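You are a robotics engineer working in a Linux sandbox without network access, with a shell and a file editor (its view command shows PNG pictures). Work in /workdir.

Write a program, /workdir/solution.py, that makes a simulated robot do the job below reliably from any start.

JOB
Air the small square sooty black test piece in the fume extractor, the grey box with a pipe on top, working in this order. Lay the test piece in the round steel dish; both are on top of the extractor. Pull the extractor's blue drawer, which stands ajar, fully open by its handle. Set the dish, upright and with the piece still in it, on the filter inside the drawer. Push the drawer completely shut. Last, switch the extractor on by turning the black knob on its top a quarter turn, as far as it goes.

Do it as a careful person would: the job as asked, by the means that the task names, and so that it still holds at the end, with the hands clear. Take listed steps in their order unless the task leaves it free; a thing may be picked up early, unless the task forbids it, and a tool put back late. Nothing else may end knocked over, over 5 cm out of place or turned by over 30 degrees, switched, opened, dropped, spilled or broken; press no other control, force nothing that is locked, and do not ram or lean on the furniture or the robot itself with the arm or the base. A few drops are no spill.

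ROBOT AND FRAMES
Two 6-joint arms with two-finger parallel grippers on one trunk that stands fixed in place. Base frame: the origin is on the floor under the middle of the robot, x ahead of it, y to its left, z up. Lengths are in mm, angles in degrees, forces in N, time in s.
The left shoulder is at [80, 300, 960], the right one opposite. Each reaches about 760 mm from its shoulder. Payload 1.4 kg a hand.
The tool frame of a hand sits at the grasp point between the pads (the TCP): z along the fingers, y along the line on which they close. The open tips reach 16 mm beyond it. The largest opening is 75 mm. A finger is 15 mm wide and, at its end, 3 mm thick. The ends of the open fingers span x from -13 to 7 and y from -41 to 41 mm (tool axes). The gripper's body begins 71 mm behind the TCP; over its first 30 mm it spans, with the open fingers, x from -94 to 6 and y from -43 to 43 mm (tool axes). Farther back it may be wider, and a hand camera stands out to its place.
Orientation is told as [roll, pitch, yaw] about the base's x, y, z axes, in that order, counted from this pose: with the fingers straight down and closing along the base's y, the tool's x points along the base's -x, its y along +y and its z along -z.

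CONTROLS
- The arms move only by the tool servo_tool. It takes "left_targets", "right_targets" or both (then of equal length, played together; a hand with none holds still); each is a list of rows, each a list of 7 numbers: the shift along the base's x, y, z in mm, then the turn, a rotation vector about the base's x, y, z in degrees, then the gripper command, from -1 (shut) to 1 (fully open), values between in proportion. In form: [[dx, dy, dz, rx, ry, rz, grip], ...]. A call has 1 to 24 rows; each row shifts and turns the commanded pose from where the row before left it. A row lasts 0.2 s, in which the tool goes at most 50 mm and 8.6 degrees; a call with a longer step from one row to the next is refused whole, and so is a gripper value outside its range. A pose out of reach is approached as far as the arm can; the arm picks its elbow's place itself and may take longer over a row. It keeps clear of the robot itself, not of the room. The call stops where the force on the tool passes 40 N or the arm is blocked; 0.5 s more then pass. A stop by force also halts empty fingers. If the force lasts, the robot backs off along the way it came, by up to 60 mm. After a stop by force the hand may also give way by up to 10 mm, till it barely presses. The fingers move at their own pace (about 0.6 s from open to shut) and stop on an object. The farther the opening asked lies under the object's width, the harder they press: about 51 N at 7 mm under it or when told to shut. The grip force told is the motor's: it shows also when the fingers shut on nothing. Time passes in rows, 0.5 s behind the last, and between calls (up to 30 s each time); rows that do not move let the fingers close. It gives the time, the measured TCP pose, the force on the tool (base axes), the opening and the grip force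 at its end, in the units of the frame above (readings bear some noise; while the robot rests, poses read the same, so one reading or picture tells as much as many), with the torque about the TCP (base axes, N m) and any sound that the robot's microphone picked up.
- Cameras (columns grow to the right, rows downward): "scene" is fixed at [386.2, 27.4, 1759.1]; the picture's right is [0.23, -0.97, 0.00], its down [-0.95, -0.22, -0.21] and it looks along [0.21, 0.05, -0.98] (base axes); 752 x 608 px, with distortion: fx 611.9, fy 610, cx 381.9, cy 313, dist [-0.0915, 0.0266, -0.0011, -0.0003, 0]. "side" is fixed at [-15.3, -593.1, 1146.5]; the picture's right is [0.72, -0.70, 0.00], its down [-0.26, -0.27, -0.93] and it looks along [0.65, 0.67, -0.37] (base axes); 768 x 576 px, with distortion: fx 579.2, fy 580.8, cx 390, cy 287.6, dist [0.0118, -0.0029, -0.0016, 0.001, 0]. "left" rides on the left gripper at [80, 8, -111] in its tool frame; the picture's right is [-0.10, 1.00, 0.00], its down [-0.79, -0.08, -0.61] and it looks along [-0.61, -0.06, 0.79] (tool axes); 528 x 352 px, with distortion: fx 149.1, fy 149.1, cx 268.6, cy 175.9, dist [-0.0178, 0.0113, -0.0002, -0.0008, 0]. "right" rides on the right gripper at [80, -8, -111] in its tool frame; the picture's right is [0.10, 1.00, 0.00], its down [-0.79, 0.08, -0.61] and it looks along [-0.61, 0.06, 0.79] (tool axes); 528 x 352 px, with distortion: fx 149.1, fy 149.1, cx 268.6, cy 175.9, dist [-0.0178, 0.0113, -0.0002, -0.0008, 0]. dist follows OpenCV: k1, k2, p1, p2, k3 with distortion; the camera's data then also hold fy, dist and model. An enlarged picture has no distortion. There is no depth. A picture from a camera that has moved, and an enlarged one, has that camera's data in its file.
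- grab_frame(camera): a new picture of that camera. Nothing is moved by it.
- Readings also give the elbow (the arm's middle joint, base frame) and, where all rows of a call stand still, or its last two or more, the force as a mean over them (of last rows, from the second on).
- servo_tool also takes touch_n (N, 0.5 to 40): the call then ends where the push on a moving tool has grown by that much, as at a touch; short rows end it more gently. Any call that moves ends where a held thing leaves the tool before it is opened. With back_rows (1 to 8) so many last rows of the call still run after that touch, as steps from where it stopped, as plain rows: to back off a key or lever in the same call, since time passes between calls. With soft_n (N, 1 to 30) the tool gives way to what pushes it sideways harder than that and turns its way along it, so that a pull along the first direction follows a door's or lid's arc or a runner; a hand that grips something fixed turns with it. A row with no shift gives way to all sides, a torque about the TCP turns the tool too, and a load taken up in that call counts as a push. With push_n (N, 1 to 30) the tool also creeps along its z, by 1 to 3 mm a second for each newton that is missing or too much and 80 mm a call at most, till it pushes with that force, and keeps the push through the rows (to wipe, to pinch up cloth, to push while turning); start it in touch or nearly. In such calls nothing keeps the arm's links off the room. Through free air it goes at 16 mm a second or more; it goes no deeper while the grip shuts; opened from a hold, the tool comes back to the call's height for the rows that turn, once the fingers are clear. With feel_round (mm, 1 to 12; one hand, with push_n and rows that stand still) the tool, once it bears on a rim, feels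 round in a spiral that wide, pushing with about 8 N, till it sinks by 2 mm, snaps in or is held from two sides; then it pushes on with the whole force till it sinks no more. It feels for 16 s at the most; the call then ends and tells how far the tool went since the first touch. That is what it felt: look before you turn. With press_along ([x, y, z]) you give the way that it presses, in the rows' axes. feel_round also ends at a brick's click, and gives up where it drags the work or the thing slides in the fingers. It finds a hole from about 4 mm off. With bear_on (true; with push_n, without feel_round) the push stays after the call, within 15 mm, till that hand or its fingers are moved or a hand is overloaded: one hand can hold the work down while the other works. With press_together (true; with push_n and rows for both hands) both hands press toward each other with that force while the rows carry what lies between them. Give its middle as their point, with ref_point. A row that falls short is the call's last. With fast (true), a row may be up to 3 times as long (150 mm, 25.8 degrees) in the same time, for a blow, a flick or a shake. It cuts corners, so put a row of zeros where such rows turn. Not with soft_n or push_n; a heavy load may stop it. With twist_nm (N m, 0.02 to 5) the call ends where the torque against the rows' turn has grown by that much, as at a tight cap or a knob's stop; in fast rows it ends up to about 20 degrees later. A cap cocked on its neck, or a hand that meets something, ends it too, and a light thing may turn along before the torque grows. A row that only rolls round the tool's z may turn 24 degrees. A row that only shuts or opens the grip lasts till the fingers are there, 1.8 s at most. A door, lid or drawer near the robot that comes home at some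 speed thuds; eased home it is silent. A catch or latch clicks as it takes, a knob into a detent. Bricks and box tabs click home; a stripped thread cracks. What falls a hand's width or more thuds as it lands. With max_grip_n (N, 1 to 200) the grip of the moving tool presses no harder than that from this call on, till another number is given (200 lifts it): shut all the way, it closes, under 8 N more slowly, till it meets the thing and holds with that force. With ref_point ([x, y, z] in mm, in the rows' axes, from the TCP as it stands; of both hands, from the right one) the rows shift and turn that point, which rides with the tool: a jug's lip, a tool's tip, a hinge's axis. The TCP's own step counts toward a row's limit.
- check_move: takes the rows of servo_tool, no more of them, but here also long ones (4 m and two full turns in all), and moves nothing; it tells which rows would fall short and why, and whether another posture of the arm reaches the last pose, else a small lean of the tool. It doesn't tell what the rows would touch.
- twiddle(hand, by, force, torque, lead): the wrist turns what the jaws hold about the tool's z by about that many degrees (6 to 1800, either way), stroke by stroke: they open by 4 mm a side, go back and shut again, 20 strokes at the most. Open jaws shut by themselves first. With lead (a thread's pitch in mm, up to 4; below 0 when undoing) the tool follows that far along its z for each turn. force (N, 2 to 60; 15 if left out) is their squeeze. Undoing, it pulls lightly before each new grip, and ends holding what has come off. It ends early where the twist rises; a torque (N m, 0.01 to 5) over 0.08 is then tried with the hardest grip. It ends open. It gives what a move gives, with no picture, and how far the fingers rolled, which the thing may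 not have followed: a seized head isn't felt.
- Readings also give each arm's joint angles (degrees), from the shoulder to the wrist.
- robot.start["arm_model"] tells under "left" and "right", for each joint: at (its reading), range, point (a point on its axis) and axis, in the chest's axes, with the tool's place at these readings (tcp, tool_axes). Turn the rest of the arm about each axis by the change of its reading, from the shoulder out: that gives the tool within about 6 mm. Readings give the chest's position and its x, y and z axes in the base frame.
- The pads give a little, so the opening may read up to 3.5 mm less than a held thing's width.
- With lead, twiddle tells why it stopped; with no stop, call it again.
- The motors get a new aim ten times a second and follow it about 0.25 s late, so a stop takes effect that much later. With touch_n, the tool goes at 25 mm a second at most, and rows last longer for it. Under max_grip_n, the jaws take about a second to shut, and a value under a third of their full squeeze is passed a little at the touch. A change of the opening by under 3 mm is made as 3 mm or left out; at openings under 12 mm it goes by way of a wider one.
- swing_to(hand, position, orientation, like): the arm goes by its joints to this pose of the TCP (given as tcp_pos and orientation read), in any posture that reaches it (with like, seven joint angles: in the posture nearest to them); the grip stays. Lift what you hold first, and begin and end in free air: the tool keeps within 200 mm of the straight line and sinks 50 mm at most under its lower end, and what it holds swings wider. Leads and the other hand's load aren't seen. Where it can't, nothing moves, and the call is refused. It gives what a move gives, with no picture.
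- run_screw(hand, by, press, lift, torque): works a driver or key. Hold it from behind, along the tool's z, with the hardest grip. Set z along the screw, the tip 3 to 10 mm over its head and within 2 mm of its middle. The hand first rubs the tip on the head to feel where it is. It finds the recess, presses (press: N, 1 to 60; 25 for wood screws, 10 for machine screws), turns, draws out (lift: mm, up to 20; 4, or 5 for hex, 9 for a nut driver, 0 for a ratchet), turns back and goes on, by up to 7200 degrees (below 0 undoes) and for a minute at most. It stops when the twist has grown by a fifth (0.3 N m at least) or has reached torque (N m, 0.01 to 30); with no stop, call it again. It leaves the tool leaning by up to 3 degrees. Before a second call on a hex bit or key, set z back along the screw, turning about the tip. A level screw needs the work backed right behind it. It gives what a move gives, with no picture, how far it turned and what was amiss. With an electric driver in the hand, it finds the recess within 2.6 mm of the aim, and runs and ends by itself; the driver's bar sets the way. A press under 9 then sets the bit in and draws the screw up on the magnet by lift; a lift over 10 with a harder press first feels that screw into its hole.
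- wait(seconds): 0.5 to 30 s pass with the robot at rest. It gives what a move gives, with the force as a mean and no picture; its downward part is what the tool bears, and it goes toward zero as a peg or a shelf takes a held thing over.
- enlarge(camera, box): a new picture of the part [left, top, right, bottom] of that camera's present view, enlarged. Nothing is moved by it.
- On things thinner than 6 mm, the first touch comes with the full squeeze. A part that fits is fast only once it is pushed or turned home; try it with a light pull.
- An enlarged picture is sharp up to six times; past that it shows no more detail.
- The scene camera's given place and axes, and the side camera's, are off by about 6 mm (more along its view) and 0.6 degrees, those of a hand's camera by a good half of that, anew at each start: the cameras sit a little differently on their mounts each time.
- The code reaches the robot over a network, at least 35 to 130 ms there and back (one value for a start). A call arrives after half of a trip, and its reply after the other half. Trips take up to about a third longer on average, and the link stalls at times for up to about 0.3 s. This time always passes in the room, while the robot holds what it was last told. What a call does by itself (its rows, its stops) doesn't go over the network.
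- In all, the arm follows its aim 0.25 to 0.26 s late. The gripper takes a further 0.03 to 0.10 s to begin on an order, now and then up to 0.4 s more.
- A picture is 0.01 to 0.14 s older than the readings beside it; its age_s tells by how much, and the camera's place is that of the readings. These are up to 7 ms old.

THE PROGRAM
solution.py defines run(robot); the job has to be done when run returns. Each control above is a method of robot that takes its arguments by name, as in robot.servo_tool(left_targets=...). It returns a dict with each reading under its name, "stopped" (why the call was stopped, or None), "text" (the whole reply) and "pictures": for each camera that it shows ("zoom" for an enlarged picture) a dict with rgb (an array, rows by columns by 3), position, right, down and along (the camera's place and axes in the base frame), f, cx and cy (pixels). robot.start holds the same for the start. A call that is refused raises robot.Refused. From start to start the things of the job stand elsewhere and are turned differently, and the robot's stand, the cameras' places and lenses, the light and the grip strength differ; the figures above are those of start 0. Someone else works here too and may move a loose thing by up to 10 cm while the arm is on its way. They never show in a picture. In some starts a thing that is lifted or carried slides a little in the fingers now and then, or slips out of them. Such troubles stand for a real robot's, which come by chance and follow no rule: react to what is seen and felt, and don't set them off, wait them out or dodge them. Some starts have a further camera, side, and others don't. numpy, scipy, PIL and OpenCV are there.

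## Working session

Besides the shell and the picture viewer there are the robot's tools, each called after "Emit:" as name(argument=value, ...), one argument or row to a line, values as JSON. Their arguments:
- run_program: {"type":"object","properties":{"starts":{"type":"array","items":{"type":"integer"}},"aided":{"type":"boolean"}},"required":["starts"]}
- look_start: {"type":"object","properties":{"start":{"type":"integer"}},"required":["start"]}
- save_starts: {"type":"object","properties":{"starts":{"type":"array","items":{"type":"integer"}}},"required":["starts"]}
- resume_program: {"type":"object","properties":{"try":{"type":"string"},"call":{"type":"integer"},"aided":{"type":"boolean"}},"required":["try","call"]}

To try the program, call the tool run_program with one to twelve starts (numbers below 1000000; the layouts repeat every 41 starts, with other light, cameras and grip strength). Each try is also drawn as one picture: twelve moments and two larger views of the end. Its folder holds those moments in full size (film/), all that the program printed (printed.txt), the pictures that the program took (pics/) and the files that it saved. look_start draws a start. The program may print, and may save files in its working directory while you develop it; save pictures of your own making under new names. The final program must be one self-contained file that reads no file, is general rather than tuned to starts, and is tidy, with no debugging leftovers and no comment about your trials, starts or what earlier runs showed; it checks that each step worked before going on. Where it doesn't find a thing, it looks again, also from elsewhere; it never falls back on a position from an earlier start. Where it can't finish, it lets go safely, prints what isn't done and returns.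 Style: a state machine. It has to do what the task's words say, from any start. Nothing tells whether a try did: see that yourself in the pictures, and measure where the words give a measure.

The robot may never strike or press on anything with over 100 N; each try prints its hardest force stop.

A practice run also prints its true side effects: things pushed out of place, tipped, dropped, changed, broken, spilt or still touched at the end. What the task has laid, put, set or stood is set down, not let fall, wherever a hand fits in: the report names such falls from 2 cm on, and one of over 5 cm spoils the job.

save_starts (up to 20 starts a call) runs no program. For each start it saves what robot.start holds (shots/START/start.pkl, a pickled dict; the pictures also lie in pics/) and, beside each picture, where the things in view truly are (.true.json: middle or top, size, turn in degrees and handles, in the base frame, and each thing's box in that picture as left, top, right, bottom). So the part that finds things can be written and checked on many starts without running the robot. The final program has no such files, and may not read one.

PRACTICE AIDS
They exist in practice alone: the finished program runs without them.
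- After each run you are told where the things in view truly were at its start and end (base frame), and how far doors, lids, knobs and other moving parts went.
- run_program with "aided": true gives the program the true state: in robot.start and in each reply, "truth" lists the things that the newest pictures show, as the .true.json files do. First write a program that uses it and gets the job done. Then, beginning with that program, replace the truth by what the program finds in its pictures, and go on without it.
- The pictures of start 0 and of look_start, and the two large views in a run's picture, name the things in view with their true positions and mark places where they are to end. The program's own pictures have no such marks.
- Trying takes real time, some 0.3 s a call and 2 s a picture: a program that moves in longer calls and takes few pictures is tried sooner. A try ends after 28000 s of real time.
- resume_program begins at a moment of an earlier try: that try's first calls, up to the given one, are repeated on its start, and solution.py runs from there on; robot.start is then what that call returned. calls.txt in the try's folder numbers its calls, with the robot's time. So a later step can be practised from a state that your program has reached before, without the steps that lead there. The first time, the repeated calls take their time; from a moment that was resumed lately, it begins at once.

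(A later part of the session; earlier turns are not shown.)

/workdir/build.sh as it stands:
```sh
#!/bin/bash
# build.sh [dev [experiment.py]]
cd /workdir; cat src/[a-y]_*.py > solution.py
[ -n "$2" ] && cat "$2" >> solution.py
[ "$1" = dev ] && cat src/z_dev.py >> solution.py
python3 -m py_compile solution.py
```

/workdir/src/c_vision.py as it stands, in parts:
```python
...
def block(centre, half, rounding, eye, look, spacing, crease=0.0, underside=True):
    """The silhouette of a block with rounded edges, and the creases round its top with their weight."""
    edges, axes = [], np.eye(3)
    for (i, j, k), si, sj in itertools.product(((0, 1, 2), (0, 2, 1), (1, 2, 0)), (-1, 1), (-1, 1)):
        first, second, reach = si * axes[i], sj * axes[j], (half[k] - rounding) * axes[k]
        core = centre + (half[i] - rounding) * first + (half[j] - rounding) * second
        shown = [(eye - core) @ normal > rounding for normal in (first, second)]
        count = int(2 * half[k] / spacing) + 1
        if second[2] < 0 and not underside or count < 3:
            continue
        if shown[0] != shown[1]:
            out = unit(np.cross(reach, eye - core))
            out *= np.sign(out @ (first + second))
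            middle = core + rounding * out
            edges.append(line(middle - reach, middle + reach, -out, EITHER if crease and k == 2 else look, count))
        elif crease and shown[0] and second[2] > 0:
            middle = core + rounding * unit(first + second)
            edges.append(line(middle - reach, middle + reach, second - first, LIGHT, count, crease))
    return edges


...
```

```bash
cd /workdir && cat src/e_scene.py src/f_plan.py src/g_job.py src/z_dev.py my/exp1.py my/dev.py
```

```text
# ------------------------------------------------------------------------------------- scene

FREEDOM = {"drawer": (0, 1, 0, 0, 0, 0), "knob": (0, 0, 0, 0, 0, 2), "dish": (1, 1, 0, 0, 0, 0),
           "piece": (1, 1, 0, 0, 0, 1.5)}
ENOUGH = {"extractor": (0.42, 30), "drawer": (0.42, 15), "knob": (0.5, 20), "dish": (0.42, 45), "piece": (0.66, 24)}


def holds(fit, name):
    support, count = ENOUGH[name]
    return fit.support[name] >= support and fit.seen[name] >= count


def merit(fit, name):
    return (fit.support[name] - 0.3) * fit.seen[name]


class Scene:
    """What the cameras have told about the extractor, the things on it and the arms."""

    def __init__(self, robot):
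        self.robot = robot
        self.places = {"extractor": np.eye(4)}
        self.cameras = {}
        self.arms = {}

    def picture(self, camera):
        return self.robot.grab_frame(camera=camera)["pictures"][camera]

    def find_extractor(self, pictures, reply):
        """Place the fixed cameras and the robot's base in the extractor's frame. Gives the base, or None."""
        def view_from(picture, base):
            screens = [body for side in ARM_BASE for body in arm_drums(side, joints_of(reply, side), base)
                       + hand_boxes(base @ tool_of(reply, side), WIDEST)]
            return View(picture, base @ camera_of(picture), screens)

        def fitted(picture, base, spread):
            view = view_from(picture, base)
            return view.fit({"extractor": np.eye(4)}, {"camera": spread}, np.eye(4))

        level = pose((300, 0, TOP_HEIGHT))
        guesses = [(fitted(picture, inv(guess), (8, 8, 8, 0.6, 0.6, 1.5)), picture) for picture in pictures.values()
                   for guess in view_from(picture, np.eye(4)).sweep(plan_view("extractor"), level, 900, 8, range(0, 360, 3), 4)]
        fit, picture = max(guesses, key=lambda guess: merit(guess[0], "extractor"))
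        if merit(fit, "extractor") < 40:
            return None
        bases = []
        for name, other in pictures.items():
            own = fitted(other, fit.camera @ inv(camera_of(picture)), (15, 15, 12, 0.8, 0.8, 1.0))
            if holds(own, "extractor"):
                self.cameras[name] = own.camera
                bases.append(camera_of(other) @ inv(own.camera))
        self.cameras = dict(sorted(self.cameras.items(), key=lambda item: -unit(item[1][:3, 3])[2]))
        mean = np.mean(bases, axis=0)
        return inv(pose((*mean[:2, 3], TOP_HEIGHT), rot("z", yaw_of(mean))))

    def fixed_view(self, name):
        return View(self.picture(name), self.cameras[name], [body for arm in self.arms.values() for body in arm.bodies()])

    def hand_view(self, arm, without=()):
        """A picture from the hand. Where the extractor lies in it tells the arm where it truly is."""
        picture = self.picture(arm.side)
        if not arm.mount_known and arm.opening > WIDEST - 1:
            fit = View(picture, arm.mount).fit({"fingers": np.eye(4)}, {"camera": (3, 3, 4.5, 0.3, 0.3, 0.3)})
            if fit.support["fingers"] > 0.5:
                arm.mount, arm.mount_known = fit.camera, True
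        others = [body for other in self.arms.values() if other is not arm for body in other.bodies()]
        places = {name: place for name, place in self.places.items() if name not in without}
        spreads = {name: 1.5 * np.array(FREEDOM[name]) for name in places if name in FREEDOM}
        view = View(picture, arm.tool @ arm.mount, hand_boxes(arm.tool, arm.opening) + others
                    + [body for name in without for body in solids(name, self.places[name])])
        fit = view.fit(places, {"camera": arm.spread(), **spreads}, arm.tool)
        view.trusted = holds(fit, "extractor")
        if view.trusted:
            tool = fit.camera @ inv(arm.mount)
            arm.learn(tool, fit.information)
            view.camera, view.screens = fit.camera, hand_boxes(tool, arm.opening) + others
        return view

    def guesses(self, view, name):
        """Places from which to look for a thing that isn't where it was."""
        if name == "drawer":
            return [pose(-out * Y) for out in np.arange(0, DRAWER_TRAVEL + 1, 20)]
        if name == "knob":
            return [pose(KNOB_AT, rot("z", angle)) for angle in np.linspace(KNOB_ON, KNOB_OFF, 5)]
        planes = [(np.eye(4), TOP_HALF)]
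        if self.drawer_out > DRAWER_TRAVEL / 2:
            planes.append((self.filter, FILTER_HALF[0]))
        if name == "piece" and "dish" in self.places:
            planes.append((self.places["dish"] @ pose(DISH_FLOOR * Z), 36))
        yaws = range(0, 90, 6) if name == "piece" else [0]
        return [guess for plane, half in planes for guess in view.sweep(plan_view(name), plane, half, 3, yaws, 2)]

    def spot(self, view, name):
        """Find a thing in a view and note its place. Tells whether it was found."""
        known = [self.places[name]] if name in self.places else []
        fits = [view.fit({**self.places, name: guess}, {name: 6 * np.array(FREEDOM[name])})
                for guess in known + self.guesses(view, name)]
        fits = [fit for fit in fits if holds(fit, name)]
        if fits:
            self.places[name] = max(fits, key=lambda fit: merit(fit, name)).places[name]
        return bool(fits)

    @property
    def drawer_out(self):
        return -self.places["drawer"][1, 3] if "drawer" in self.places else 0.0

    @property
    def filter(self):
        return self.places["drawer"] @ pose(FILTER_TOP)

    def obstacles(self, arm, **moved):
        """Everything that an arm has to keep off, by name."""
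        places, pipe, far = {**self.places, **moved}, pose(np.r_[PIPE_AT, 0]), 3000
        found = {"extractor": [Box((-TOP_HALF, -TOP_HALF, -TOP_HEIGHT), (TOP_HALF, TOP_HALF, 0))],
                 "room": [Drum(COLLAR_RADIUS + 5, 0, far, pipe), Box((WORK_ROOM_RIGHT, -far, -far), (far, far, far)),
                          Box((15, -far, -far), (far, WORK_ROOM_FRONT, far))],
                 "robot": [Box((-85, -430, 835), (165, 430, 898), arm.base), Drum(80, 0, far, arm.base)]
                 + [body for other in self.arms.values() if other is not arm for body in other.bodies()],
                 "knob": [Drum(RIDGE_HALF[0] + 1, 0, KNOB_HEIGHT, pose(KNOB_AT))]}
        if "drawer" in places:
            drawer, (_, y, z) = places["drawer"], HANDLE_AT
            found["drawer"] = [Box(np.subtract(FRONT_AT, FRONT_HALF), np.add(FRONT_AT, FRONT_HALF), drawer)] + [
                Box((sign * (TRAY_HALF - 8), -TOP_HALF, -250), (sign * (TRAY_HALF + 8), 100, TRAY_RIM), drawer) for sign in (-1, 1)]
            found["filter"] = [Box((-TRAY_HALF, -TOP_HALF, -250), (TRAY_HALF, 100, FILTER_TOP[2]), drawer)]
            found["handle"] = [Box((-HANDLE_HALF - HANDLE_RADIUS, y - HANDLE_RADIUS, z - HANDLE_RADIUS),
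                                   (HANDLE_HALF + HANDLE_RADIUS, FRONT_AT[1], z + HANDLE_RADIUS), drawer)]
        if "dish" in places:
            found["dish"] = [Bowl(places["dish"])]
            found["dish floor"] = [Drum(DISH_FLOOR_RADIUS, 0, DISH_FLOOR, places["dish"])]
        if "piece" in places:
            found["piece"] = [Box((-PIECE_HALF[0], -PIECE_HALF[1], 0), np.multiply(PIECE_HALF, (1, 1, 2)), places["piece"])]
        return found


# ---------------------------------------------------------------------------------- planning

def clearance(arm, posture, opening, obstacles, touching=(), ignoring=(), load=None):
    """The least distance of the arm, and of the points of its load, from the obstacles.

    The fingertips and the load may come near those named in touching.
    """
    local = hand_points(arm.side, opening)
    tips = local[:, 2] > -20
    if load is not None:
        local, tips = np.vstack([local, load]), np.r_[tips, np.ones(len(load), bool)]
    _, elbow, wrist, hand = apply(arm.base, skeleton(arm.side, posture))
    motor = hand + 40 * arm.base[:3, :3] @ rot("zy", posture[0], posture[1:4].sum() - 180) @ X
    links = np.vstack([np.linspace(elbow, wrist, 6), hand, motor])
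    points = np.vstack([apply(arm.tool_at(posture), local), links])
    radii, tips = np.r_[np.zeros(len(local)), np.full(len(links), 42.0)], np.r_[tips, np.zeros(len(links), bool)]
    least = np.inf
    for name, bodies in obstacles.items():
        chosen = ~tips if name in touching else slice(None)
        for body in bodies if name not in ignoring else ():
            least = min(least, (body.distance(points[chosen]) - radii[chosen]).min())
    return least


def route(arm, goal, obstacles, margin, load=None):
    """The lowest way to a posture that keeps the margin, or as much of it as its ends allow."""
    start, opening = arm.posture, arm.opening
    ends = [(arm.tool_at(end), clearance(arm, end, opening, obstacles, load=load)) for end in (start, goal)]

    def slack(way, worst):
        least = np.inf
        for a, b in zip([start, *way], way):
            step = difference(arm.tool_at(a), arm.tool_at(b))
            count = int(np.linalg.norm(step[:3]) / 14 + np.abs(b - a).max() / 8) + 2
            for share in np.linspace(0, 1, count)[1:]:
                posture = blend(a, b, share)
                tool = arm.tool_at(posture)
                wanted = min(margin, *(free - 1 + 0.15 * np.linalg.norm(difference(end, tool)) for end, free in ends))
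                least = min(least, clearance(arm, posture, opening, obstacles, load=load) - wanted, 3 * (arm.room(posture) + 3))
                if least <= worst:
                    return least
        return least

    heights = [end[2, 3] for end, _ in ends]
    ways = [[goal]]
    for extra, retreat in sorted(itertools.product((0, 20, 40, 70, 110, 170, 240, 320), (0, 70, 150)), key=sum):
        over = [raised(end, max(heights) + extra - height, retreat) for end, height in zip((start, goal), heights)]
        if load is None:
            over = [arm.posture_at(np.clip(arm.reading_at(via), JOINT_LOW, JOINT_HIGH)) for via in over]
        ways.append([*over, goal])
    best, most = None, -0.5 * margin
    for way in ways:
        value = slack(way, most)
        if value > most:
            best, most = way, value
        if most >= 0:
            break
    return best


def hand_pose(point, azimuth, tilt, bank=0.0, roll=0.0, at=(0, 0, 0)):
    """The tool pose that has its own point `at` on `point`, with the fingers tilted toward the azimuth."""
    rotation = rot("zxyz", azimuth, bank, -tilt, roll) @ FINGERS_DOWN
    return pose(point - rotation @ at, rotation)


def lifted(tool, height):
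    return pose(height * Z) @ tool


def backed(tool, distance):
    return tool @ pose(-distance * Z)


def best_of(candidates):
    """The choice of the best-rated (rating, choice) pair, or None."""
    return max(candidates, key=lambda pair: pair[0], default=(0, None))[1]


def handle_grips(scene, arm, end):
    """Rated ways to hold the handle over the drawer's whole run, as tool poses on the shut drawer."""
    stages = [pose(-out * Y) for out in np.linspace(scene.drawer_out, end, 4)]
    obstacles = [scene.obstacles(arm, drawer=stage) for stage in stages]
    for azimuth, lean, tilt, aside in itertools.product((0, 180), range(20, 91, 10), range(-20, 51, 10), (-25, 0, 25)):
        grip = hand_pose(HANDLE_AT + aside * X, azimuth, tilt, lean if azimuth == 0 else -lean, at=(-6, 0, -2))
        postures = [arm.solve(stage @ grip, 4.0) for stage in stages]
        postures += [arm.solve(backed(stages[k] @ grip, 55), 2.0) for k in (0, -1)]
        if any(posture is None for posture in postures):
            continue
        free = min(clearance(arm, posture, HANDLE_GAP, around, ("drawer",), ("handle",))
                   for posture, around in zip(postures, obstacles + [obstacles[0], obstacles[-1]]))
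        if free > 8:
            room = min(map(arm.room, postures))
            lever = abs(arm.shoulder[0] - aside)
            yield min(free, 25) + min(room, 15) - 0.15 * abs(tilt - 10) - 0.1 * abs(aside) - 0.04 * lever, (arm, grip)


HANDLE_GAP = 36.0


# --------------------------------------------------------------------------------------- job

class Job:
    def __init__(self, robot):
        self.robot = robot
        self.scene = Scene(robot)

    def travel(self, arm, goal, margin=25.0, pace=30.0, load=None):
        way = route(arm, goal, self.scene.obstacles(arm), margin, load)
        if way is None:
            raise Setback(f"the {arm.side} arm has no clear way")
        arm.move(way, pace)

    def survey(self):
        scene = self.scene
        pictures = {name: picture for name, picture in self.robot.start["pictures"].items() if name not in ARM_BASE}
        base = scene.find_extractor(pictures, self.robot.start)
        scene.arms = {side: Arm(self.robot, side, base) for side in ARM_BASE}
        views = [scene.fixed_view(name) for name in scene.cameras]
        for name in ("drawer", "dish", "piece", "knob"):
            any(scene.spot(view, name) for view in views)
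        for arm in scene.arms.values():
            scene.hand_view(arm)



# ======================= development wrapper
import pickle, time, traceback
np.set_printoptions(precision=1, suppress=True, linewidth=220)
LOG = []; REC = []; TRUTH = {}; CTX = {}
def log(*a): LOG.append(' '.join(str(x) for x in a))
def r1(a): return np.round(a, 1).tolist()
def true_E():
    if 'E' not in CTX:
        if 'extractor switch' not in TRUTH: return None
        a = -unit(np.array(TRUTH['filter drawer']['axis'], float)); R = np.array([[a[1], -a[0], 0], a, Z]).T
        CTX['E'] = pose(TRUTH['extractor switch']['pivot'] - R @ KNOB_AT, R)
    return CTX['E']
def true_str(name):
    E = true_E()
    t = TRUTH.get({'piece': 'sooty test piece', 'dish': 'steel parts dish', 'drawer': 'filter drawer', 'knob': 'extractor switch'}[name])
    if E is None or t is None: return ''
    if 'now' in t: return f"true {t['now']}"
    return f"true {r1(apply(inv(E), t['centre']) - Z * (4 if name == 'piece' else 21))} yaw {wrap(t['yaw'] - yaw_of(E), 90):.0f} tilt {t['tilt']}"
def place_str(p): return f"{r1(p[:3, 3])} yaw {wrap(yaw_of(p), 180):.0f} tilt {tilt_of(p):.1f}"
class Spy:
    def __init__(s, robot):
        s._r = robot; s.start = robot.start; s.Refused = robot.Refused; s.n = 0
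        for t in robot.start.get('truth', []): TRUTH[t['name']] = t
    def __getattr__(s, name):
        f = getattr(s._r, name)
        def call(**k):
            r = f(**k); s.n += 1
            for t in r.get('truth', []): TRUTH[t['name']] = t
            if name == 'servo_tool':
                side = 'left' if 'left_targets' in k else 'right'; rows = np.array(k[side + '_targets']); arm = CTX['job'].scene.arms.get(side)
                T = arm.tool_at(arm.posture_at(joints_of(r, side))) if arm else np.eye(4)
                log(f"   #{s.n} {side[0]} n{len(rows)} d{rows[:, :3].sum(0).round().astype(int).tolist()} at {r1(T[:3, 3])} q{joints_of(r, side).round().astype(int).tolist()} F{np.round(r[side + '_ft_force']).astype(int).tolist()} tz{r[side + '_torque'][2]} o{r[side + '_opening']}", (r['stopped'] or '')[:110], *[l for l in r['text'].split('\n') if 'sound' in l or 'heard' in l])
            CTX['n'] = s.n
            return r
        return call
def wrap_all():
    fit0 = View.fit
    def fit(self, places, spreads, *a, **k):
        f = fit0(self, places, spreads, *a, **k); CTX.setdefault('fits', []).append(f); return f
    View.fit = fit
    hv0 = Scene.hand_view
    def hv(self, arm, *a, **k):
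        t0 = arm.tool; v = hv0(self, arm, *a, **k); f = CTX['fits'][-1]; v.n = CTX['n']
        log(f"  #{v.n} look {arm.side[0]} {'' if v.trusted else 'UNTRUSTED'} jump {r1(difference(t0, f.camera @ inv(arm.mount)))}", *[f"{n[:2]}{f.support[n]:.2f}/{f.seen[n]}" for n in f.support])
        REC.append(('hand', v.n, arm.side, t0 @ arm.mount, v.camera, arm.tool, arm.opening, dict(self.places), dict(TRUTH)))
        return v
    Scene.hand_view = hv
    sp0 = Scene.spot
    def sp(self, view, name, *a, **k):
        CTX['fits'] = []; before = dict(self.places); ok = sp0(self, view, name, *a, **k); F = sorted(CTX['fits'], key=lambda f: -merit(f, name))
        far = [f for f in F if np.linalg.norm(difference(f.places[name], F[0].places[name])[slice(3, 6) if name == 'knob' else slice(0, 3)]) > 8]
        n = getattr(view, 'n', None) or CTX.get('n', 0)
        log(f"  #{n} spot {name} {'hand' if hasattr(view, 'n') else 'fixed'} {ok}", *[f"{f.support[name]:.2f}/{f.seen[name]}" for f in F[:1] + far[:1]], place_str(self.places[name]) if name in self.places else '', true_str(name))
        REC.append(('spot', n, name, view.camera, [(type(b).__name__, vars(b)) for b in view.screens], before, dict(self.places), ok, dict(TRUTH)))
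        return ok
    Scene.spot = sp
    init0 = Job.__init__
    def init(self, robot): CTX['job'] = self; init0(self, robot)
    Job.__init__ = init
main = globals().get('experiment') or run
def run(robot):
    wrap_all(); t = time.time()
    globals()['print'] = lambda *a: log(f'[{time.time() - t:.0f}s]', *a)
    try: main(Spy(robot))
    except Exception: log(traceback.format_exc())
    log(f'real {time.time() - t:.0f}s')
    open('log.txt', 'w').write('\n'.join(LOG) + '\n'); pickle.dump(REC, open('rec.pkl', 'wb'))
def experiment(robot):
    job=Job(robot); job.survey(); scene=job.scene
    arm,grip=best_of([c for a in scene.arms.values() for c in handle_grips(scene,a,DRAWER_TRAVEL)])
    print(arm.side,r1(grip[:3]*[100,100,100,1]))
    job.travel(arm,arm.solve(backed(scene.places['drawer']@grip,55)))
    scene.spot(scene.hand_view(arm),'drawer')
    arm.gap=HANDLE_GAP
    arm.reach(backed(scene.places['drawer']@grip,35),within=4)
    arm.reach(scene.places['drawer']@grip,within=3)
    arm.grip(0)
    scene.spot(scene.hand_view(arm),'drawer')
    for k in range(14):
        y=arm.tool[1,3]
        arm.reach(pose((0,y-grip[1,3]-(25 if k else 10),0))@grip,strain=30)
        scene.spot(scene.hand_view(arm),'drawer')
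        if scene.drawer_out>297 and y-arm.tool[1,3]<5: break
    arm.reach(arm.tool,strain=0)
    arm.grip(HANDLE_GAP)
    arm.reach(backed(arm.tool,55))
    scene.spot(scene.hand_view(arm),'drawer')
    Zs=[]
    for c in scene.cameras:
        v=scene.fixed_view(c); scene.spot(v,'drawer'); px=v.project(np.array(list(itertools.product((-220,220),(-570,-150),(-250,0)))))
        Zs.append((robot.enlarge(camera=c,box=[int(x) for x in (*np.maximum(px.min(0),0),*np.minimum(px.max(0),v.size-1))])['pictures']['zoom'],v.camera))
    pickle.dump(Zs,open('zooms.pkl','wb'))
import sys,glob,pickle,time
sys.path.insert(0,'/workdir/my')
from base import load,etop,truth
from mont import mont
for f in sorted(glob.glob('/workdir/src/[a-y]_*.py')): exec(compile(open(f).read(),f,'exec'))
np.set_printoptions(precision=1,suppress=True,linewidth=220)
def true_places(i,T=None):
    R,o=etop(i); E=pose(o,R); T=T or truth(i%41); P={'extractor':np.eye(4),'drawer':pose((0,-T['filter drawer']['now'],0)),'knob':pose(KNOB_AT,rot('z',KNOB_OFF))}
    p=T['sooty test piece']; P['piece']=inv(E)@pose(np.array(p['centre'])-4*Z,rot('z',p['yaw']))
    p=T['steel parts dish']; P['dish']=pose(apply(inv(E),np.array(p['centre'])-21*Z))
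    return E,P
def draw(v,s=2,crop=None):
    rows,owners,pixels,normals,misses,votes,points=v.last
    im=cv2.resize((255*(v.rgb/255.)**.7).astype(np.uint8),None,fx=s,fy=s,interpolation=cv2.INTER_CUBIC)
    for p,g in zip(pixels,votes.max(1)):
        cv2.circle(im,tuple(np.round(((p+.5)*s-.5)*8).astype(int)),8,(0,255,0) if g>.3 else (255,0,0),-1,cv2.LINE_AA,3)
    return im if crop is None else im[crop[1]*s:crop[3]*s,crop[0]*s:crop[2]*s]
def sup(f): return ' '.join(f"{n[:2]}{f.support[n]:.2f}/{f.seen[n]}" for n in f.support)
```

```bash
cd /workdir && sed -i 's/    edges, axes = \[\], np.eye(3)/    edges, axes = [np.empty((0, 12))], np.eye(3)/' src/c_vision.py && ./build.sh dev my/exp1.py && cat my/base.py my/truth.py my/mont.py && nproc && ls runs
```

```text
import numpy as np, cv2, pickle, json, sys
sys.path.insert(0,'/workdir/my')
from truth import truth
from scipy.spatial.transform import Rotation as Rot
def load(i): return pickle.load(open(f'/workdir/shots/{i}/start.pkl','rb'))
def proj(p,X):
    R=np.array([p['right'],p['down'],p['along']]); c=(np.asarray(X,float)-p['position'])@R.T
    x,y=c[...,0]/c[...,2],c[...,1]/c[...,2]
    if 'dist' in p:
        k1,k2,p1,p2,k3=p['dist']; r2=x*x+y*y; g=1+k1*r2+k2*r2*r2
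        x,y=x*g+2*p1*x*y+p2*(r2+2*x*x),y*g+p1*(r2+2*y*y)+2*p2*x*y
    return np.stack([p['f']*x+p['cx'],p.get('fy',p['f'])*y+p['cy']],-1)
def ray(p,uv):
    R=np.array([p['right'],p['down'],p['along']])
    return np.array([(uv[0]-p['cx'])/p['f'],(uv[1]-p['cy'])/p.get('fy',p['f']),1])@R
def eframe(i):
    "origin: under the shut handle; X right, Y back"
    T=truth(i%41); d=T['filter drawer']; a=np.array(d['axis'],float); a/=np.linalg.norm(a)
    Y=-a; X=np.array([Y[1],-Y[0],0]); R=np.array([X,Y,[0,0,1]]).T
    o1=np.array(d['handles'][0])-a*d['now']; o2=np.array(T['extractor switch']['pivot'])-R@[-130,125,0]; o3=np.array(T['used filter']['centre'])-R@[0,145,0]
    o=(o1+o2+o3)/3; o[2]=0
    return R,o
def rect(p,R,o,A,U,V,nu,nv):
    g=np.array(A,float)+np.arange(nu)[None,:,None]*np.array(U,float)+np.arange(nv)[:,None,None]*np.array(V,float)
    uv=proj(p,g@R.T+o).astype(np.float32)
    return cv2.remap(p['rgb'],uv[...,0],uv[...,1],cv2.INTER_LINEAR)
def etop(i):
    R,o=eframe(i); return R,o+R@[0,265,800]
def gridview(p,R,o,A,U,V,ur,vr,s,step,lab=1):
    U=np.array(U,float);V=np.array(V,float)
    im=rect(p,R,o,np.array(A)+U*ur[0]+V*vr[1],U/s,-V/s,int((ur[1]-ur[0])*s),int((vr[1]-vr[0])*s))
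    im=(255*(im/255.)**0.6).astype(np.uint8); ov=im.copy()
    for u in range(int(np.ceil(ur[0]/step))*step,ur[1],step):
        x=int((u-ur[0])*s); cv2.line(ov,(x,0),(x,9999),(255,0,0),1); cv2.putText(ov,str(u),(x,12),0,.4,(255,255,0)); cv2.putText(im,str(u),(x,12),0,.4,(255,255,0))
    for v in range(int(np.ceil(vr[0]/step))*step,vr[1],step):
        y=int((vr[1]-v)*s); cv2.line(ov,(0,y),(9999,y),(255,0,0),1); cv2.putText(ov,str(v),(0,y),0,.4,(255,255,0)); cv2.putText(im,str(v),(0,y),0,.4,(255,255,0))
    return cv2.addWeighted(im,.6,ov,.4,0)
import json,sys,glob,os,pickle
import numpy as np
def truth(i):
    T={}
    for f in sorted(glob.glob(f'/workdir/shots/{i}/pics/*.true.json')):
        for t in json.load(open(f))['things']: T[t['name']]=t
    return T
if __name__=='__main__':
  for i in sorted(int(s) for s in os.listdir('/workdir/shots')):
    if len(sys.argv)>1 and not int(sys.argv[1])<=i<=int(sys.argv[2]): continue
    T=truth(i)
    d=T['filter drawer']; a=np.array(d['axis'][:2]); a/=np.linalg.norm(a); u=np.array([-a[1],a[0]])
    o=np.array(d['handles'][0][:2])-a*d['now']
    L=lambda p:(int((np.array(p[:2])-o)@a),int((np.array(p[:2])-o)@u),int(p[2]))
    p=T['sooty test piece'];s=T['steel parts dish'];k=T['extractor switch'];f=T.get('used filter')
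    print(i,'ang',round(np.degrees(np.arctan2(-a[1],-a[0]))),'h',[int(x) for x in d['handles'][0]],d['now'],'| P',L(p['centre']),'| D',L(s['centre']),'abs',[int(x) for x in p['centre'][:2]],p['yaw'],[int(x) for x in s['centre'][:2]],[n[:6] for n in T if n not in('filter drawer','sooty test piece','steel parts dish','extractor switch','used filter')])
import sys
from PIL import Image, ImageDraw
def mont(files,out,cols=3,w=600,h=450):
    n=len(files); rows=(n+cols-1)//cols
    W=Image.new('RGB',(cols*w,rows*h))
    for k,f in enumerate(files):
        im=Image.open(f).convert('RGB') if isinstance(f,str) else Image.fromarray(f)
        s=min(w/im.width,h/im.height); im=im.resize((int(im.width*s),int(im.height*s)),Image.LANCZOS)
        if isinstance(f,str): ImageDraw.Draw(im).text((3,3),f[-34:],fill=(255,255,0))
        W.paste(im,((k%cols)*w,(k//cols)*h))
    W.save(out)
if __name__=='__main__':
    mont(sys.argv[5:],sys.argv[1],int(sys.argv[2]),int(sys.argv[3]),int(sys.argv[4]))
2
004_start0
005_start0
005_start15
005_start4
005_start7
006_start3
007_start0
007_start15
```

Emit:
run_program(
  starts=[0,15,3],
  aided=true,
)

```text
start 0: the program ran to its end; ended at 67 s after 31 calls; force stops 1, the hardest at 44 N; side effects: filter drawer is still touched; picture: runs/008_start0/film.png
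truly, at the start (base frame, mm): sooty test piece middle [761.0, 263.0, 804.0], turned -6.0 degrees; steel parts dish middle [655.0, 67.0, 821.0], turned -40.0 degrees; filter drawer middle [617.0, -33.0, 607.0], slid to 60.0 (shut 0.0, open 300.0); used filter middle [693.0, 42.0, 584.0], turned -45.0 degrees; extractor switch middle [587.0, 121.0, 811.0], turned to 0.0 degrees (shut 0.0, open 90.0); fire extinguisher middle [225.0, -580.0, 809.0], turned -135.0 degrees
truly, at the end (base frame, mm): sooty test piece middle [761.0, 263.0, 804.0], turned -6.0 degrees; steel parts dish middle [655.0, 67.0, 821.0], turned -40.0 degrees; filter drawer middle [448.0, -203.0, 607.0], slid to 300.0 (shut 0.0, open 300.0); used filter middle [523.0, -127.0, 584.0], turned -45.0 degrees; extractor switch middle [587.0, 121.0, 811.0], turned to 0.0 degrees (shut 0.0, open 90.0); fire extinguisher middle [225.0, -580.0, 809.0], turned -135.0 degrees
truly, parts that move: filter drawer slides from 0 (shut) to 300 (open) mm: 60 at the start, 60 to 300 on the way, 300 at the end; extractor switch turns from 0 (shut) to 90 (open) degrees: 0 at the start, 0 to 0 on the way, 0 at the end

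start 15: the program ran to its end; ended at 83 s after 35 calls; force stops 0; side effects: filter drawer is still touched; picture: runs/008_start15/film.png
truly, at the start (base frame, mm): sooty test piece middle [442.0, 661.0, 804.0], turned 75.0 degrees; steel parts dish middle [522.0, 520.0, 821.0], turned -13.0 degrees; filter drawer middle [510.0, 363.0, 607.0], slid to 60.0 (shut 0.0, open 300.0); used filter middle [510.0, 470.0, 584.0], turned 0.0 degrees; extractor switch middle [380.0, 450.0, 811.0], turned to 0.0 degrees (shut 0.0, open 90.0); fire extinguisher middle [619.0, -301.0, 809.0], turned -90.0 degrees
truly, at the end (base frame, mm): sooty test piece middle [442.0, 661.0, 804.0], turned 75.0 degrees; steel parts dish middle [522.0, 520.0, 821.0], turned -13.0 degrees; filter drawer middle [510.0, 123.0, 607.0], slid to 300.0 (shut 0.0, open 300.0); used filter middle [510.0, 230.0, 584.0], turned 0.0 degrees; extractor switch middle [380.0, 450.0, 811.0], turned to 0.0 degrees (shut 0.0, open 90.0); fire extinguisher middle [619.0, -301.0, 809.0], turned -90.0 degrees
truly, parts that move: filter drawer slides from 0 (shut) to 300 (open) mm: 60 at the start, 60 to 300 on the way, 300 at the end; extractor switch turns from 0 (shut) to 90 (open) degrees: 0 at the start, 0 to 0 on the way, 0 at the end

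start 3: the program ran to its end; ended at 12 s after 3 calls; force stops 0; side effects: none; picture: runs/008_start3/film.png
truly, at the start (base frame, mm): sooty test piece middle [610.0, 287.0, 804.0], turned -32.0 degrees; steel parts dish middle [602.0, 87.0, 821.0], turned 63.0 degrees; filter drawer middle [441.0, -68.0, 607.0], slid to 60.0 (shut 0.0, open 300.0); used filter middle [516.0, 7.0, 584.0], turned -45.0 degrees; extractor switch middle [410.0, 85.0, 811.0], turned to 0.0 degrees (shut 0.0, open 90.0)
truly, at the end (base frame, mm): sooty test piece middle [610.0, 287.0, 804.0], turned -32.0 degrees; steel parts dish middle [602.0, 87.0, 821.0], turned 63.0 degrees; filter drawer middle [441.0, -68.0, 607.0], slid to 60.0 (shut 0.0, open 300.0); used filter middle [516.0, 7.0, 584.0], turned -45.0 degrees; extractor switch middle [410.0, 85.0, 811.0], turned to 0.0 degrees (shut 0.0, open 90.0)
truly, parts that move: filter drawer slides from 0 (shut) to 300 (open) mm: 60 at the start, 60 to 60 on the way, 60 at the end; extractor switch turns from 0 (shut) to 90 (open) degrees: 0 at the start, 0 to 0 on the way, 0 at the end
```

```bash
cd /workdir && cat runs/008_start0/log.txt; echo; cat runs/008_start15/log.txt | cut -c1-170; echo; cat runs/008_start3/log.txt
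```

```text
  #2 spot drawer fixed True 0.54/116 0.19/116 [0.0, -59.8, 0.0] yaw 0 tilt 0.0 true 60.0
  #2 spot dish fixed True 0.69/120 0.22/72 [-43.5, -127.4, 0.0] yaw 0 tilt 0.0 true [-44.4, -129.4, 0.0] yaw 5 tilt 0
  #2 spot piece fixed True 0.92/40 0.62/26 [-107.8, 84.8, 0.0] yaw 39 tilt 0.0 true [-108.1, 84.2, 0.0] yaw 39 tilt 0
  #2 spot knob fixed True 0.63/35 0.54/32 [-130.0, -140.0, 0.0] yaw -32 tilt 0.0 true 0.0
  #3 look l  jump [-9.2, -0.6, 10.2, 2.6, -3.7, 4.1] ex0.75/53 dr0.49/116 di0.84/14 pi0.00/0 kn0.00/0
  #4 look r  jump [-6.6, 1.0, 2.5, -1.1, -1.4, 1.4] ex0.83/108 dr0.70/73 di0.44/95 pi0.84/24 kn0.68/31
[40s] right [[-98.5, 0.0, 17.4, -5.6], [11.2, 76.6, 63.3, -263.1], [-13.3, 64.3, -75.4, -172.3]]
   #5 r n15 d[121, 188, -214] at [-14.6, -357.5, -130.6] q[13, 61, 109, -31, 12, -67] F[-4, -2, 4] tz0.12 o75.1 
  #6 look r  jump [4.4, 2.1, -0.8, 0.1, -0.0, 0.3] ex0.81/46 dr0.77/54 di0.30/24 pi0.00/0 kn0.00/0
  #6 spot drawer hand True 0.77/54 0.01/16 [0.0, -59.1, 0.0] yaw 0 tilt 0.0 true 60.0
   #7 r n3 d[5, 8, -16] at [-11.0, -344.5, -145.0] q[14, 64, 105, -30, 12, -68] F[-3, -1, 3] tz0.06 o35.9 
   #8 r n5 d[18, 12, -28] at [-6.4, -322.4, -172.9] q[15, 72, 96, -28, 12, -68] F[-4, -1, 4] tz0.06 o35.9 
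   #9 r n6 d[0, 0, 0] at [-5.9, -321.6, -172.5] q[15, 72, 95, -28, 12, -68] F[-2, -1, 4] tz0.11 o11.8 
  #10 look r  jump [3.1, -0.4, 0.3, -0.3, 0.1, 0.2] ex0.78/41 dr0.79/30 di0.00/0 pi0.00/0 kn0.00/0
  #10 spot drawer hand True 0.79/30 0.13/29 [0.0, -59.4, 0.0] yaw 0 tilt 0.0 true 60.0
   #11 r n3 d[-3, -8, 12] at [-2.1, -328.6, -171.7] q[14, 71, 98, -32, 11, -68] F[6, 3, -7] tz-0.01 o11.8 
  #12 look r  jump [1.8, 4.3, -1.4, 0.5, -0.0, 0.5] ex0.75/43 dr0.78/30 di0.00/0 pi0.00/0 kn0.00/0
  #12 spot drawer hand True 0.78/30 0.00/0 [0.0, -61.3, 0.0] yaw 0 tilt 0.0 true 66.1
   #13 r n4 d[-17, -16, 2] at [-3.7, -351.0, -172.9] q[13, 70, 104, -35, 12, -67] F[4, 1, -7] tz0.05 o11.8 
  #14 look r  jump [4.9, 5.8, -4.2, 1.9, -0.2, 0.8] ex0.66/45 dr0.36/30 di0.00/0 pi0.00/0 kn0.00/0
  #14 spot drawer hand False 0.41/29 0.39/30 [0.0, -61.3, 0.0] yaw 0 tilt 0.0 true 89.0
   #15 r n4 d[-16, -16, 4] at [-4.0, -375.8, -173.9] q[11, 68, 110, -38, 13, -65] F[6, 4, -9] tz-0.02 o11.8 
  #16 look r  jump [1.3, 0.8, 1.6, -0.4, 0.1, -0.0] ex0.76/47 dr0.00/36 di0.00/0 pi0.00/0 kn0.00/0
  #16 spot drawer hand True 0.71/30 0.00/0 [0.0, -112.2, 0.0] yaw 0 tilt 0.0 true 114.3
   #17 r n4 d[-16, -16, 3] at [-3.9, -400.6, -173.3] q[8, 66, 115, -41, 15, -63] F[7, 2, -10] tz0.07 o11.8 
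  #18 look r  jump [2.3, 3.3, -3.2, 0.8, 0.1, 0.2] ex0.75/51 dr0.37/31 di0.00/0 pi0.00/0 kn0.00/0
  #18 spot drawer hand True 0.48/30 0.37/31 [0.0, -135.4, 0.0] yaw 0 tilt 0.0 true 139.5
   #19 r n4 d[-20, -16, 2] at [-3.3, -428.9, -174.7] q[6, 65, 120, -44, 16, -61] F[7, 3, -13] tz-0.05 o11.8 
  #20 look r  jump [2.1, 1.9, -2.3, 0.4, 0.1, 0.1] ex0.75/53 dr0.38/32 di0.00/0 pi0.00/0 kn0.00/0
  #20 spot drawer hand True 0.57/30 0.38/32 [0.0, -165.5, 0.0] yaw 0 tilt 0.0 true 168.9
   #21 r n4 d[-20, -18, 3] at [-3.0, -457.9, -176.4] q[3, 64, 126, -47, 17, -58] F[6, 1, -14] tz0.1 o11.8 
  #22 look r  jump [1.3, 1.8, -0.2, 0.2, 0.1, -0.0] ex0.77/54 dr0.38/32 di0.00/0 pi0.00/0 kn0.00/0
  #22 spot drawer hand True 0.64/29 0.38/32 [0.0, -194.4, 0.0] yaw 0 tilt 0.0 true 197.8
   #23 r n4 d[-20, -17, 4] at [-3.5, -489.1, -177.3] q[-1, 64, 131, -51, 19, -55] F[7, 0, -14] tz0.13 o11.8 
  #24 look r  jump [1.9, 2.9, 0.6, 0.2, -0.1, 0.1] ex0.75/52 dr0.22/33 di0.00/0 pi0.00/0 kn0.00/0
  #24 spot drawer hand True 0.45/28 0.22/32 [0.0, -224.8, 0.0] yaw 0 tilt 0.0 true 228.1
   #25 r n4 d[-20, -18, 4] at [-4.1, -518.5, -177.0] q[-5, 63, 135, -54, 21, -51] F[6, 1, -17] tz0.04 o11.8 
  #26 look r  jump [3.2, 4.6, 0.4, 0.1, -0.1, -0.2] ex0.76/50 dr0.28/32 di0.00/0 pi0.00/0 kn0.00/0
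  #26 spot drawer hand True 0.46/27 0.28/31 [0.0, -252.5, 0.0] yaw 0 tilt 0.0 true 257.0
   #27 r n4 d[-19, -18, 5] at [-2.5, -548.6, -176.9] q[-10, 63, 139, -56, 24, -47] F[7, 1, -19] tz0.08 o11.8 
  #28 look r  jump [1.3, -1.8, -0.3, -0.1, 0.0, 0.4] ex0.75/50 dr0.35/36 di0.00/0 pi0.00/0 kn0.00/0
  #28 spot drawer hand True 0.46/26 0.36/35 [0.0, -289.9, 0.0] yaw 0 tilt 0.0 true 287.0
   #29 r n4 d[-21, -18, 3] at [-1.6, -564.4, -176.6] q[-14, 64, 140, -58, 28, -43] F[18, 8, -29] tz0.11 o11.8 
  #30 look r  jump [1.1, 8.7, 4.0, -0.4, 0.2, -0.0] ex0.57/56 dr0.78/31 di0.00/0 pi0.00/0 kn0.00/0
  #30 spot drawer hand True 0.78/31 0.10/39 [0.0, -292.1, 0.0] yaw 0 tilt 0.0 true 300.0
   #31 r n4 d[-17, -16, 3] at [-2.9, -561.2, -176.3] q[-13, 65, 140, -58, 27, -44] F[0, 2, -2] tz0.02 o11.8 stopped in row 2 (right hand): the force on the tool passed its limit at 44 N (the readings are from after the
Traceback (most recent call last):
  File "solution.py", line 1115, in run
    try: main(Spy(robot))
         ~~~~^^^^^^^^^^^^
  File "solution.py", line 1039, in experiment
    arm.reach(pose((0,y-grip[1,3]-(25 if k else 10),0))@grip,strain=30)
    ~~~~~~~~~^^^^^^^^^^^^^^^^^^^^^^^^^^^^^^^^^^^^^^^^^^^^^^^^^^^^^^^^^^
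  File "solution.py", line 751, in reach
    self.move([posture], pace, strain)
    ~~~~~~~~~^^^^^^^^^^^^^^^^^^^^^^^^^
  File "solution.py", line 744, in move
    raise Setback(f"the {self.side} arm was stopped: {self.reply['stopped']}")
<run_path>.Setback: the right arm was stopped: stopped in row 2 (right hand): the force on the tool passed its limit at 44 N (the readings are from after the stop); the commanded pose is now the measured one

real 112s

  #2 spot drawer fixed True 0.60/116 0.17/116 [0.0, -58.5, 0.0] yaw 0 tilt 0.0 true 60.0
  #2 spot dish fixed True 0.67/120 0.13/82 [11.8, -69.3, 0.0] yaw 0 tilt 0.0 true [12.0, -70.0, 0.0] yaw -13 tilt 0
  #2 spot piece fixed True 0.90/40 0.50/34 [-67.7, 71.6, 0.0] yaw 75 tilt 0.0 true [-68.0, 71.0, 0.0] yaw -15 tilt 0
  #2 spot knob fixed True 0.60/60 0.55/46 [-130.0, -140.0, 0.0] yaw -45 tilt 0.0 true 0.0
  #3 look l  jump [3.0, 0.8, 8.3, 2.1, 0.2, 1.4] ex0.78/39 dr0.73/26 di0.00/0 pi0.00/0 kn0.00/0
  #4 look r  jump [-1.1, -1.9, 2.8, 2.4, -1.4, -0.1] ex0.75/45 dr0.82/89 di0.00/0 pi0.00/0 kn0.00/0
[40s] left [[-76.6, 0.0, 64.3, -28.3], [41.3, 76.6, 49.2, -261.5], [-49.2, 64.3, -58.7, -174.1]]
   #5 l n24 d[276, -228, 293] at [-43.8, -189.6, 379.6] q[0, 23, 41, 80, 32, -21] F[5, 0, 5] tz0.0 o75.0 
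   #6 l n24 d[-20, -156, -524] at [-63.3, -348.4, -141.5] q[-27, 62, 119, -32, 46, -3] F[-1, 1, 4] tz-0.05 o75.0 
  #7 look l  jump [-4.9, -0.0, 0.2, -0.6, -0.7, 0.1] ex0.66/58 dr0.55/64 di0.51/9 pi0.00/0 kn0.00/0
  #7 spot drawer hand True 0.55/64 0.00/25 [0.0, -59.6, 0.0] yaw 0 tilt 0.0 true 60.0
   #8 l n4 d[19, 10, -13] at [-48.6, -337.4, -154.1] q[-24, 66, 114, -33, 45, -7] F[-1, 0, 4] tz0.03 o36.0 
   #9 l n5 d[22, 17, -20] at [-27.6, -320.9, -173.9] q[-20, 71, 108, -35, 43, -11] F[-3, 1, 4] tz0.06 o36.0 
   #10 l n6 d[0, 0, 0] at [-27.6, -319.6, -172.8] q[-20, 71, 108, -35, 44, -11] F[-2, 0, 5] tz0.01 o11.8 
  #11 look l UNTRUSTED jump [1.1, -1.5, -0.6, 0.1, -0.1, -0.2] ex0.08/22 dr0.68/38 di0.00/0 pi0.00/0 kn0.00/0
  #11 spot drawer hand True 0.64/39 0.00/0 [0.0, -58.2, 0.0] yaw 0 tilt 0.0 true 60.1
   #12 l n3 d[-2, -11, -1] at [-27.2, -322.4, -172.5] q[-21, 71, 108, -34, 44, -10] F[-2, 6, 4] tz-0.08 o11.8 
  #13 look l UNTRUSTED jump [0.6, 1.6, -1.5, 0.4, 0.2, 0.2] ex0.07/35 dr0.69/38 di0.00/0 pi0.00/0 kn0.00/0
  #13 spot drawer hand True 0.65/39 0.00/0 [0.0, -60.9, 0.0] yaw 0 tilt 0.0 true 60.1
   #14 l n4 d[-2, -23, 0] at [-27.9, -341.4, -172.8] q[-24, 72, 104, -28, 46, -7] F[1, 6, 3] tz0.01 o11.8 
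  #15 look l UNTRUSTED jump [0.8, 2.9, -10.1, -1.0, 0.4, -0.5] ex0.05/33 dr0.22/46 di0.00/0 pi0.00/0 kn0.00/0
  #15 spot drawer hand True 0.66/38 0.00/0 [0.0, -79.8, 0.0] yaw 0 tilt 0.0 true 78.0
   #16 l n4 d[-2, -24, -2] at [-27.9, -362.3, -173.0] q[-26, 72, 102, -23, 48, -4] F[-3, 8, 7] tz-0.1 o11.8 
  #17 look l UNTRUSTED jump [0.5, 6.9, -7.7, -0.7, 0.0, -0.2] ex0.05/20 dr0.21/46 di0.00/0 pi0.00/0 kn0.00/0
  #17 spot drawer hand True 0.52/38 0.00/0 [0.0, -100.9, 0.0] yaw 0 tilt 0.0 true 99.0
   #18 l n4 d[-1, -23, 0] at [-28.1, -384.9, -173.1] q[-29, 72, 98, -18, 49, 0] F[1, 6, 4] tz0.12 o11.8 
  #19 look l UNTRUSTED jump [1.0, 0.2, 1.0, 0.0, 0.7, -0.2] ex0.05/20 dr0.01/57 di0.00/0 pi0.00/0 kn0.00/0
  #19 spot drawer hand True 0.50/38 0.00/0 [0.0, -123.4, 0.0] yaw 0 tilt 0.0 true 121.0
   #20 l n4 d[-1, -23, 0] at [-28.7, -407.0, -173.5] q[-32, 74, 94, -12, 50, 3] F[1, 7, 2] tz0.14 o11.8 
  #21 look l UNTRUSTED jump [0.4, 7.3, -8.0, -0.9, -0.0, -0.2] ex0.00/0 dr0.22/46 di0.00/0 pi0.00/0 kn0.00/0
  #21 spot drawer hand True 0.42/38 0.00/0 [0.0, -145.7, 0.0] yaw 0 tilt 0.0 true 143.1
   #22 l n4 d[-1, -23, 0] at [-28.9, -428.7, -173.1] q[-34, 75, 90, -6, 51, 7] F[2, 7, 1] tz0.11 o11.8 
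  #23 look l UNTRUSTED jump [0.5, 5.4, -9.5, -1.1, -0.0, -0.1] ex0.00/0 dr0.22/46 di0.00/0 pi0.00/0 kn0.00/0
  #23 spot drawer hand True 0.50/39 0.00/29 [0.0, -167.5, 0.0] yaw 0 tilt 0.0 true 164.9
   #24 l n4 d[0, -24, 0] at [-29.3, -453.8, -173.7] q[-37, 76, 84, 1, 52, 11] F[1, 7, 2] tz0.1 o11.8 
  #25 look l UNTRUSTED jump [0.8, 7.0, -10.0, -1.1, -0.1, -0.1] ex0.00/0 dr0.23/42 di0.00/0 pi0.00/0 kn0.00/0
  #25 spot drawer hand False 0.41/37 0.00/29 [0.0, -167.5, 0.0] yaw 0 tilt 0.0 true 189.8
   #26 l n4 d[-2, -25, -1] at [-28.9, -477.3, -173.5] q[-39, 79, 77, 8, 52, 14] F[-1, 10, 6] tz0.01 o11.8 
  #27 look l UNTRUSTED jump [-0.7, -0.4, -0.7, 0.4, -0.1, 0.1] ex0.03/15 dr0.01/70 di0.00/0 pi0.00/0 kn0.00/0
  #27 spot drawer hand False 0.40/38 0.00/0 [0.0, -167.5, 0.0] yaw 0 tilt 0.0 true 213.5
   #28 l n4 d[-2, -24, -1] at [-29.6, -500.1, -173.8] q[-42, 82, 69, 17, 53, 18] F[2, 5, 1] tz0.17 o11.8 
  #29 look l UNTRUSTED jump [1.9, 2.5, -5.1, 0.3, 0.3, -0.1] ex0.02/16 dr0.01/76 di0.00/0 pi0.00/0 kn0.00/0
  #29 spot drawer hand True 0.42/38 0.00/0 [0.0, -239.7, 0.0] yaw 0 tilt 0.0 true 235.7
   #30 l n4 d[0, -24, 1] at [-29.5, -522.6, -173.4] q[-44, 85, 60, 24, 53, 21] F[0, 9, 4] tz0.17 o11.8 
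  #31 look l UNTRUSTED jump [1.3, 6.3, -8.4, -0.8, -0.2, -0.1] ex0.00/0 dr0.23/45 di0.00/0 pi0.00/0 kn0.00/0
  #31 spot drawer hand False 0.41/38 0.00/29 [0.0, -239.7, 0.0] yaw 0 tilt 0.0 true 258.5
   #32 l n4 d[-2, -23, 0] at [-30.1, -546.2, -173.6] q[-46, 90, 49, 34, 54, 24] F[-1, 11, 5] tz0.2 o11.8 
  #33 look l UNTRUSTED jump [0.0, 0.1, -0.3, -0.0, 0.1, 0.0] ex0.00/0 dr0.00/67 di0.00/0 pi0.00/0 kn0.00/0
  #33 spot drawer hand False 0.42/38 0.00/57 [0.0, -239.7, 0.0] yaw 0 tilt 0.0 true 281.6
   #34 l n4 d[-1, -23, 0] at [-30.2, -565.0, -173.1] q[-47, 100, 26, 50, 54, 28] F[8, -1, 0] tz0.19 o11.8 
  #35 look l UNTRUSTED jump [-0.2, -0.8, 1.2, -0.0, -0.1, -0.1] ex0.07/12 dr0.01/77 di0.00/0 pi0.00/0 kn0.00/0
  #35 spot drawer hand False 0.39/37 0.00/56 [0.0, -239.7, 0.0] yaw 0 tilt 0.0 true 300.0
Traceback (most recent call last):
  File "solution.py", line 1115, in run
    try: main(Spy(robot))
         ~~~~^^^^^^^^^^^^
  File "solution.py", line 1039, in experiment
    arm.reach(pose((0,y-grip[1,3]-(25 if k else 10),0))@grip,strain=30)
    ~~~~~~~~~^^^^^^^^^^^^^^^^^^^^^^^^^^^^^^^^^^^^^^^^^^^^^^^^^^^^^^^^^^
  File "solution.py", line 750, in reach
    raise Setback(f"a pose is out of the {self.side} arm's reach")
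<run_path>.Setback: a pose is out of the left arm's reach

real 132s

  #1 spot drawer fixed False 0.37/116 0.31/116  true 60.0
  #1 spot dish fixed True 0.74/120 0.28/120 [4.4, -1.7, 0.0] yaw 0 tilt 0.0 true [4.4, -2.8, 0.0] yaw 18 tilt 0
  #1 spot piece fixed True 0.90/40 0.52/40 [-132.2, 145.2, 0.0] yaw 12 tilt 0.0 true [-131.4, 144.3, 0.0] yaw 13 tilt 0
  #1 spot knob fixed False 0.50/48 0.49/48  true 0.0
  #2 look l  jump [-0.2, 11.0, 7.0, -2.8, 2.1, 2.3] ex0.83/132 di0.70/37 pi0.00/0
  #3 look r  jump [0.0, 9.7, 4.4, -1.4, 2.3, -0.0] ex0.79/109 di0.34/102 pi0.68/16
[26s] right [[-94.0, 0.0, -34.2, -6.3], [-22.0, 76.6, 60.4, -265.1], [26.2, 64.3, -72.0, -169.9]]
Traceback (most recent call last):
  File "solution.py", line 1115, in run
    try: main(Spy(robot))
         ~~~~^^^^^^^^^^^^
  File "solution.py", line 1030, in experiment
    job.travel(arm,arm.solve(backed(scene.places['drawer']@grip,55)))
                                    ~~~~~~~~~~~~^^^^^^^^^^
KeyError: 'drawer'

real 26s
```

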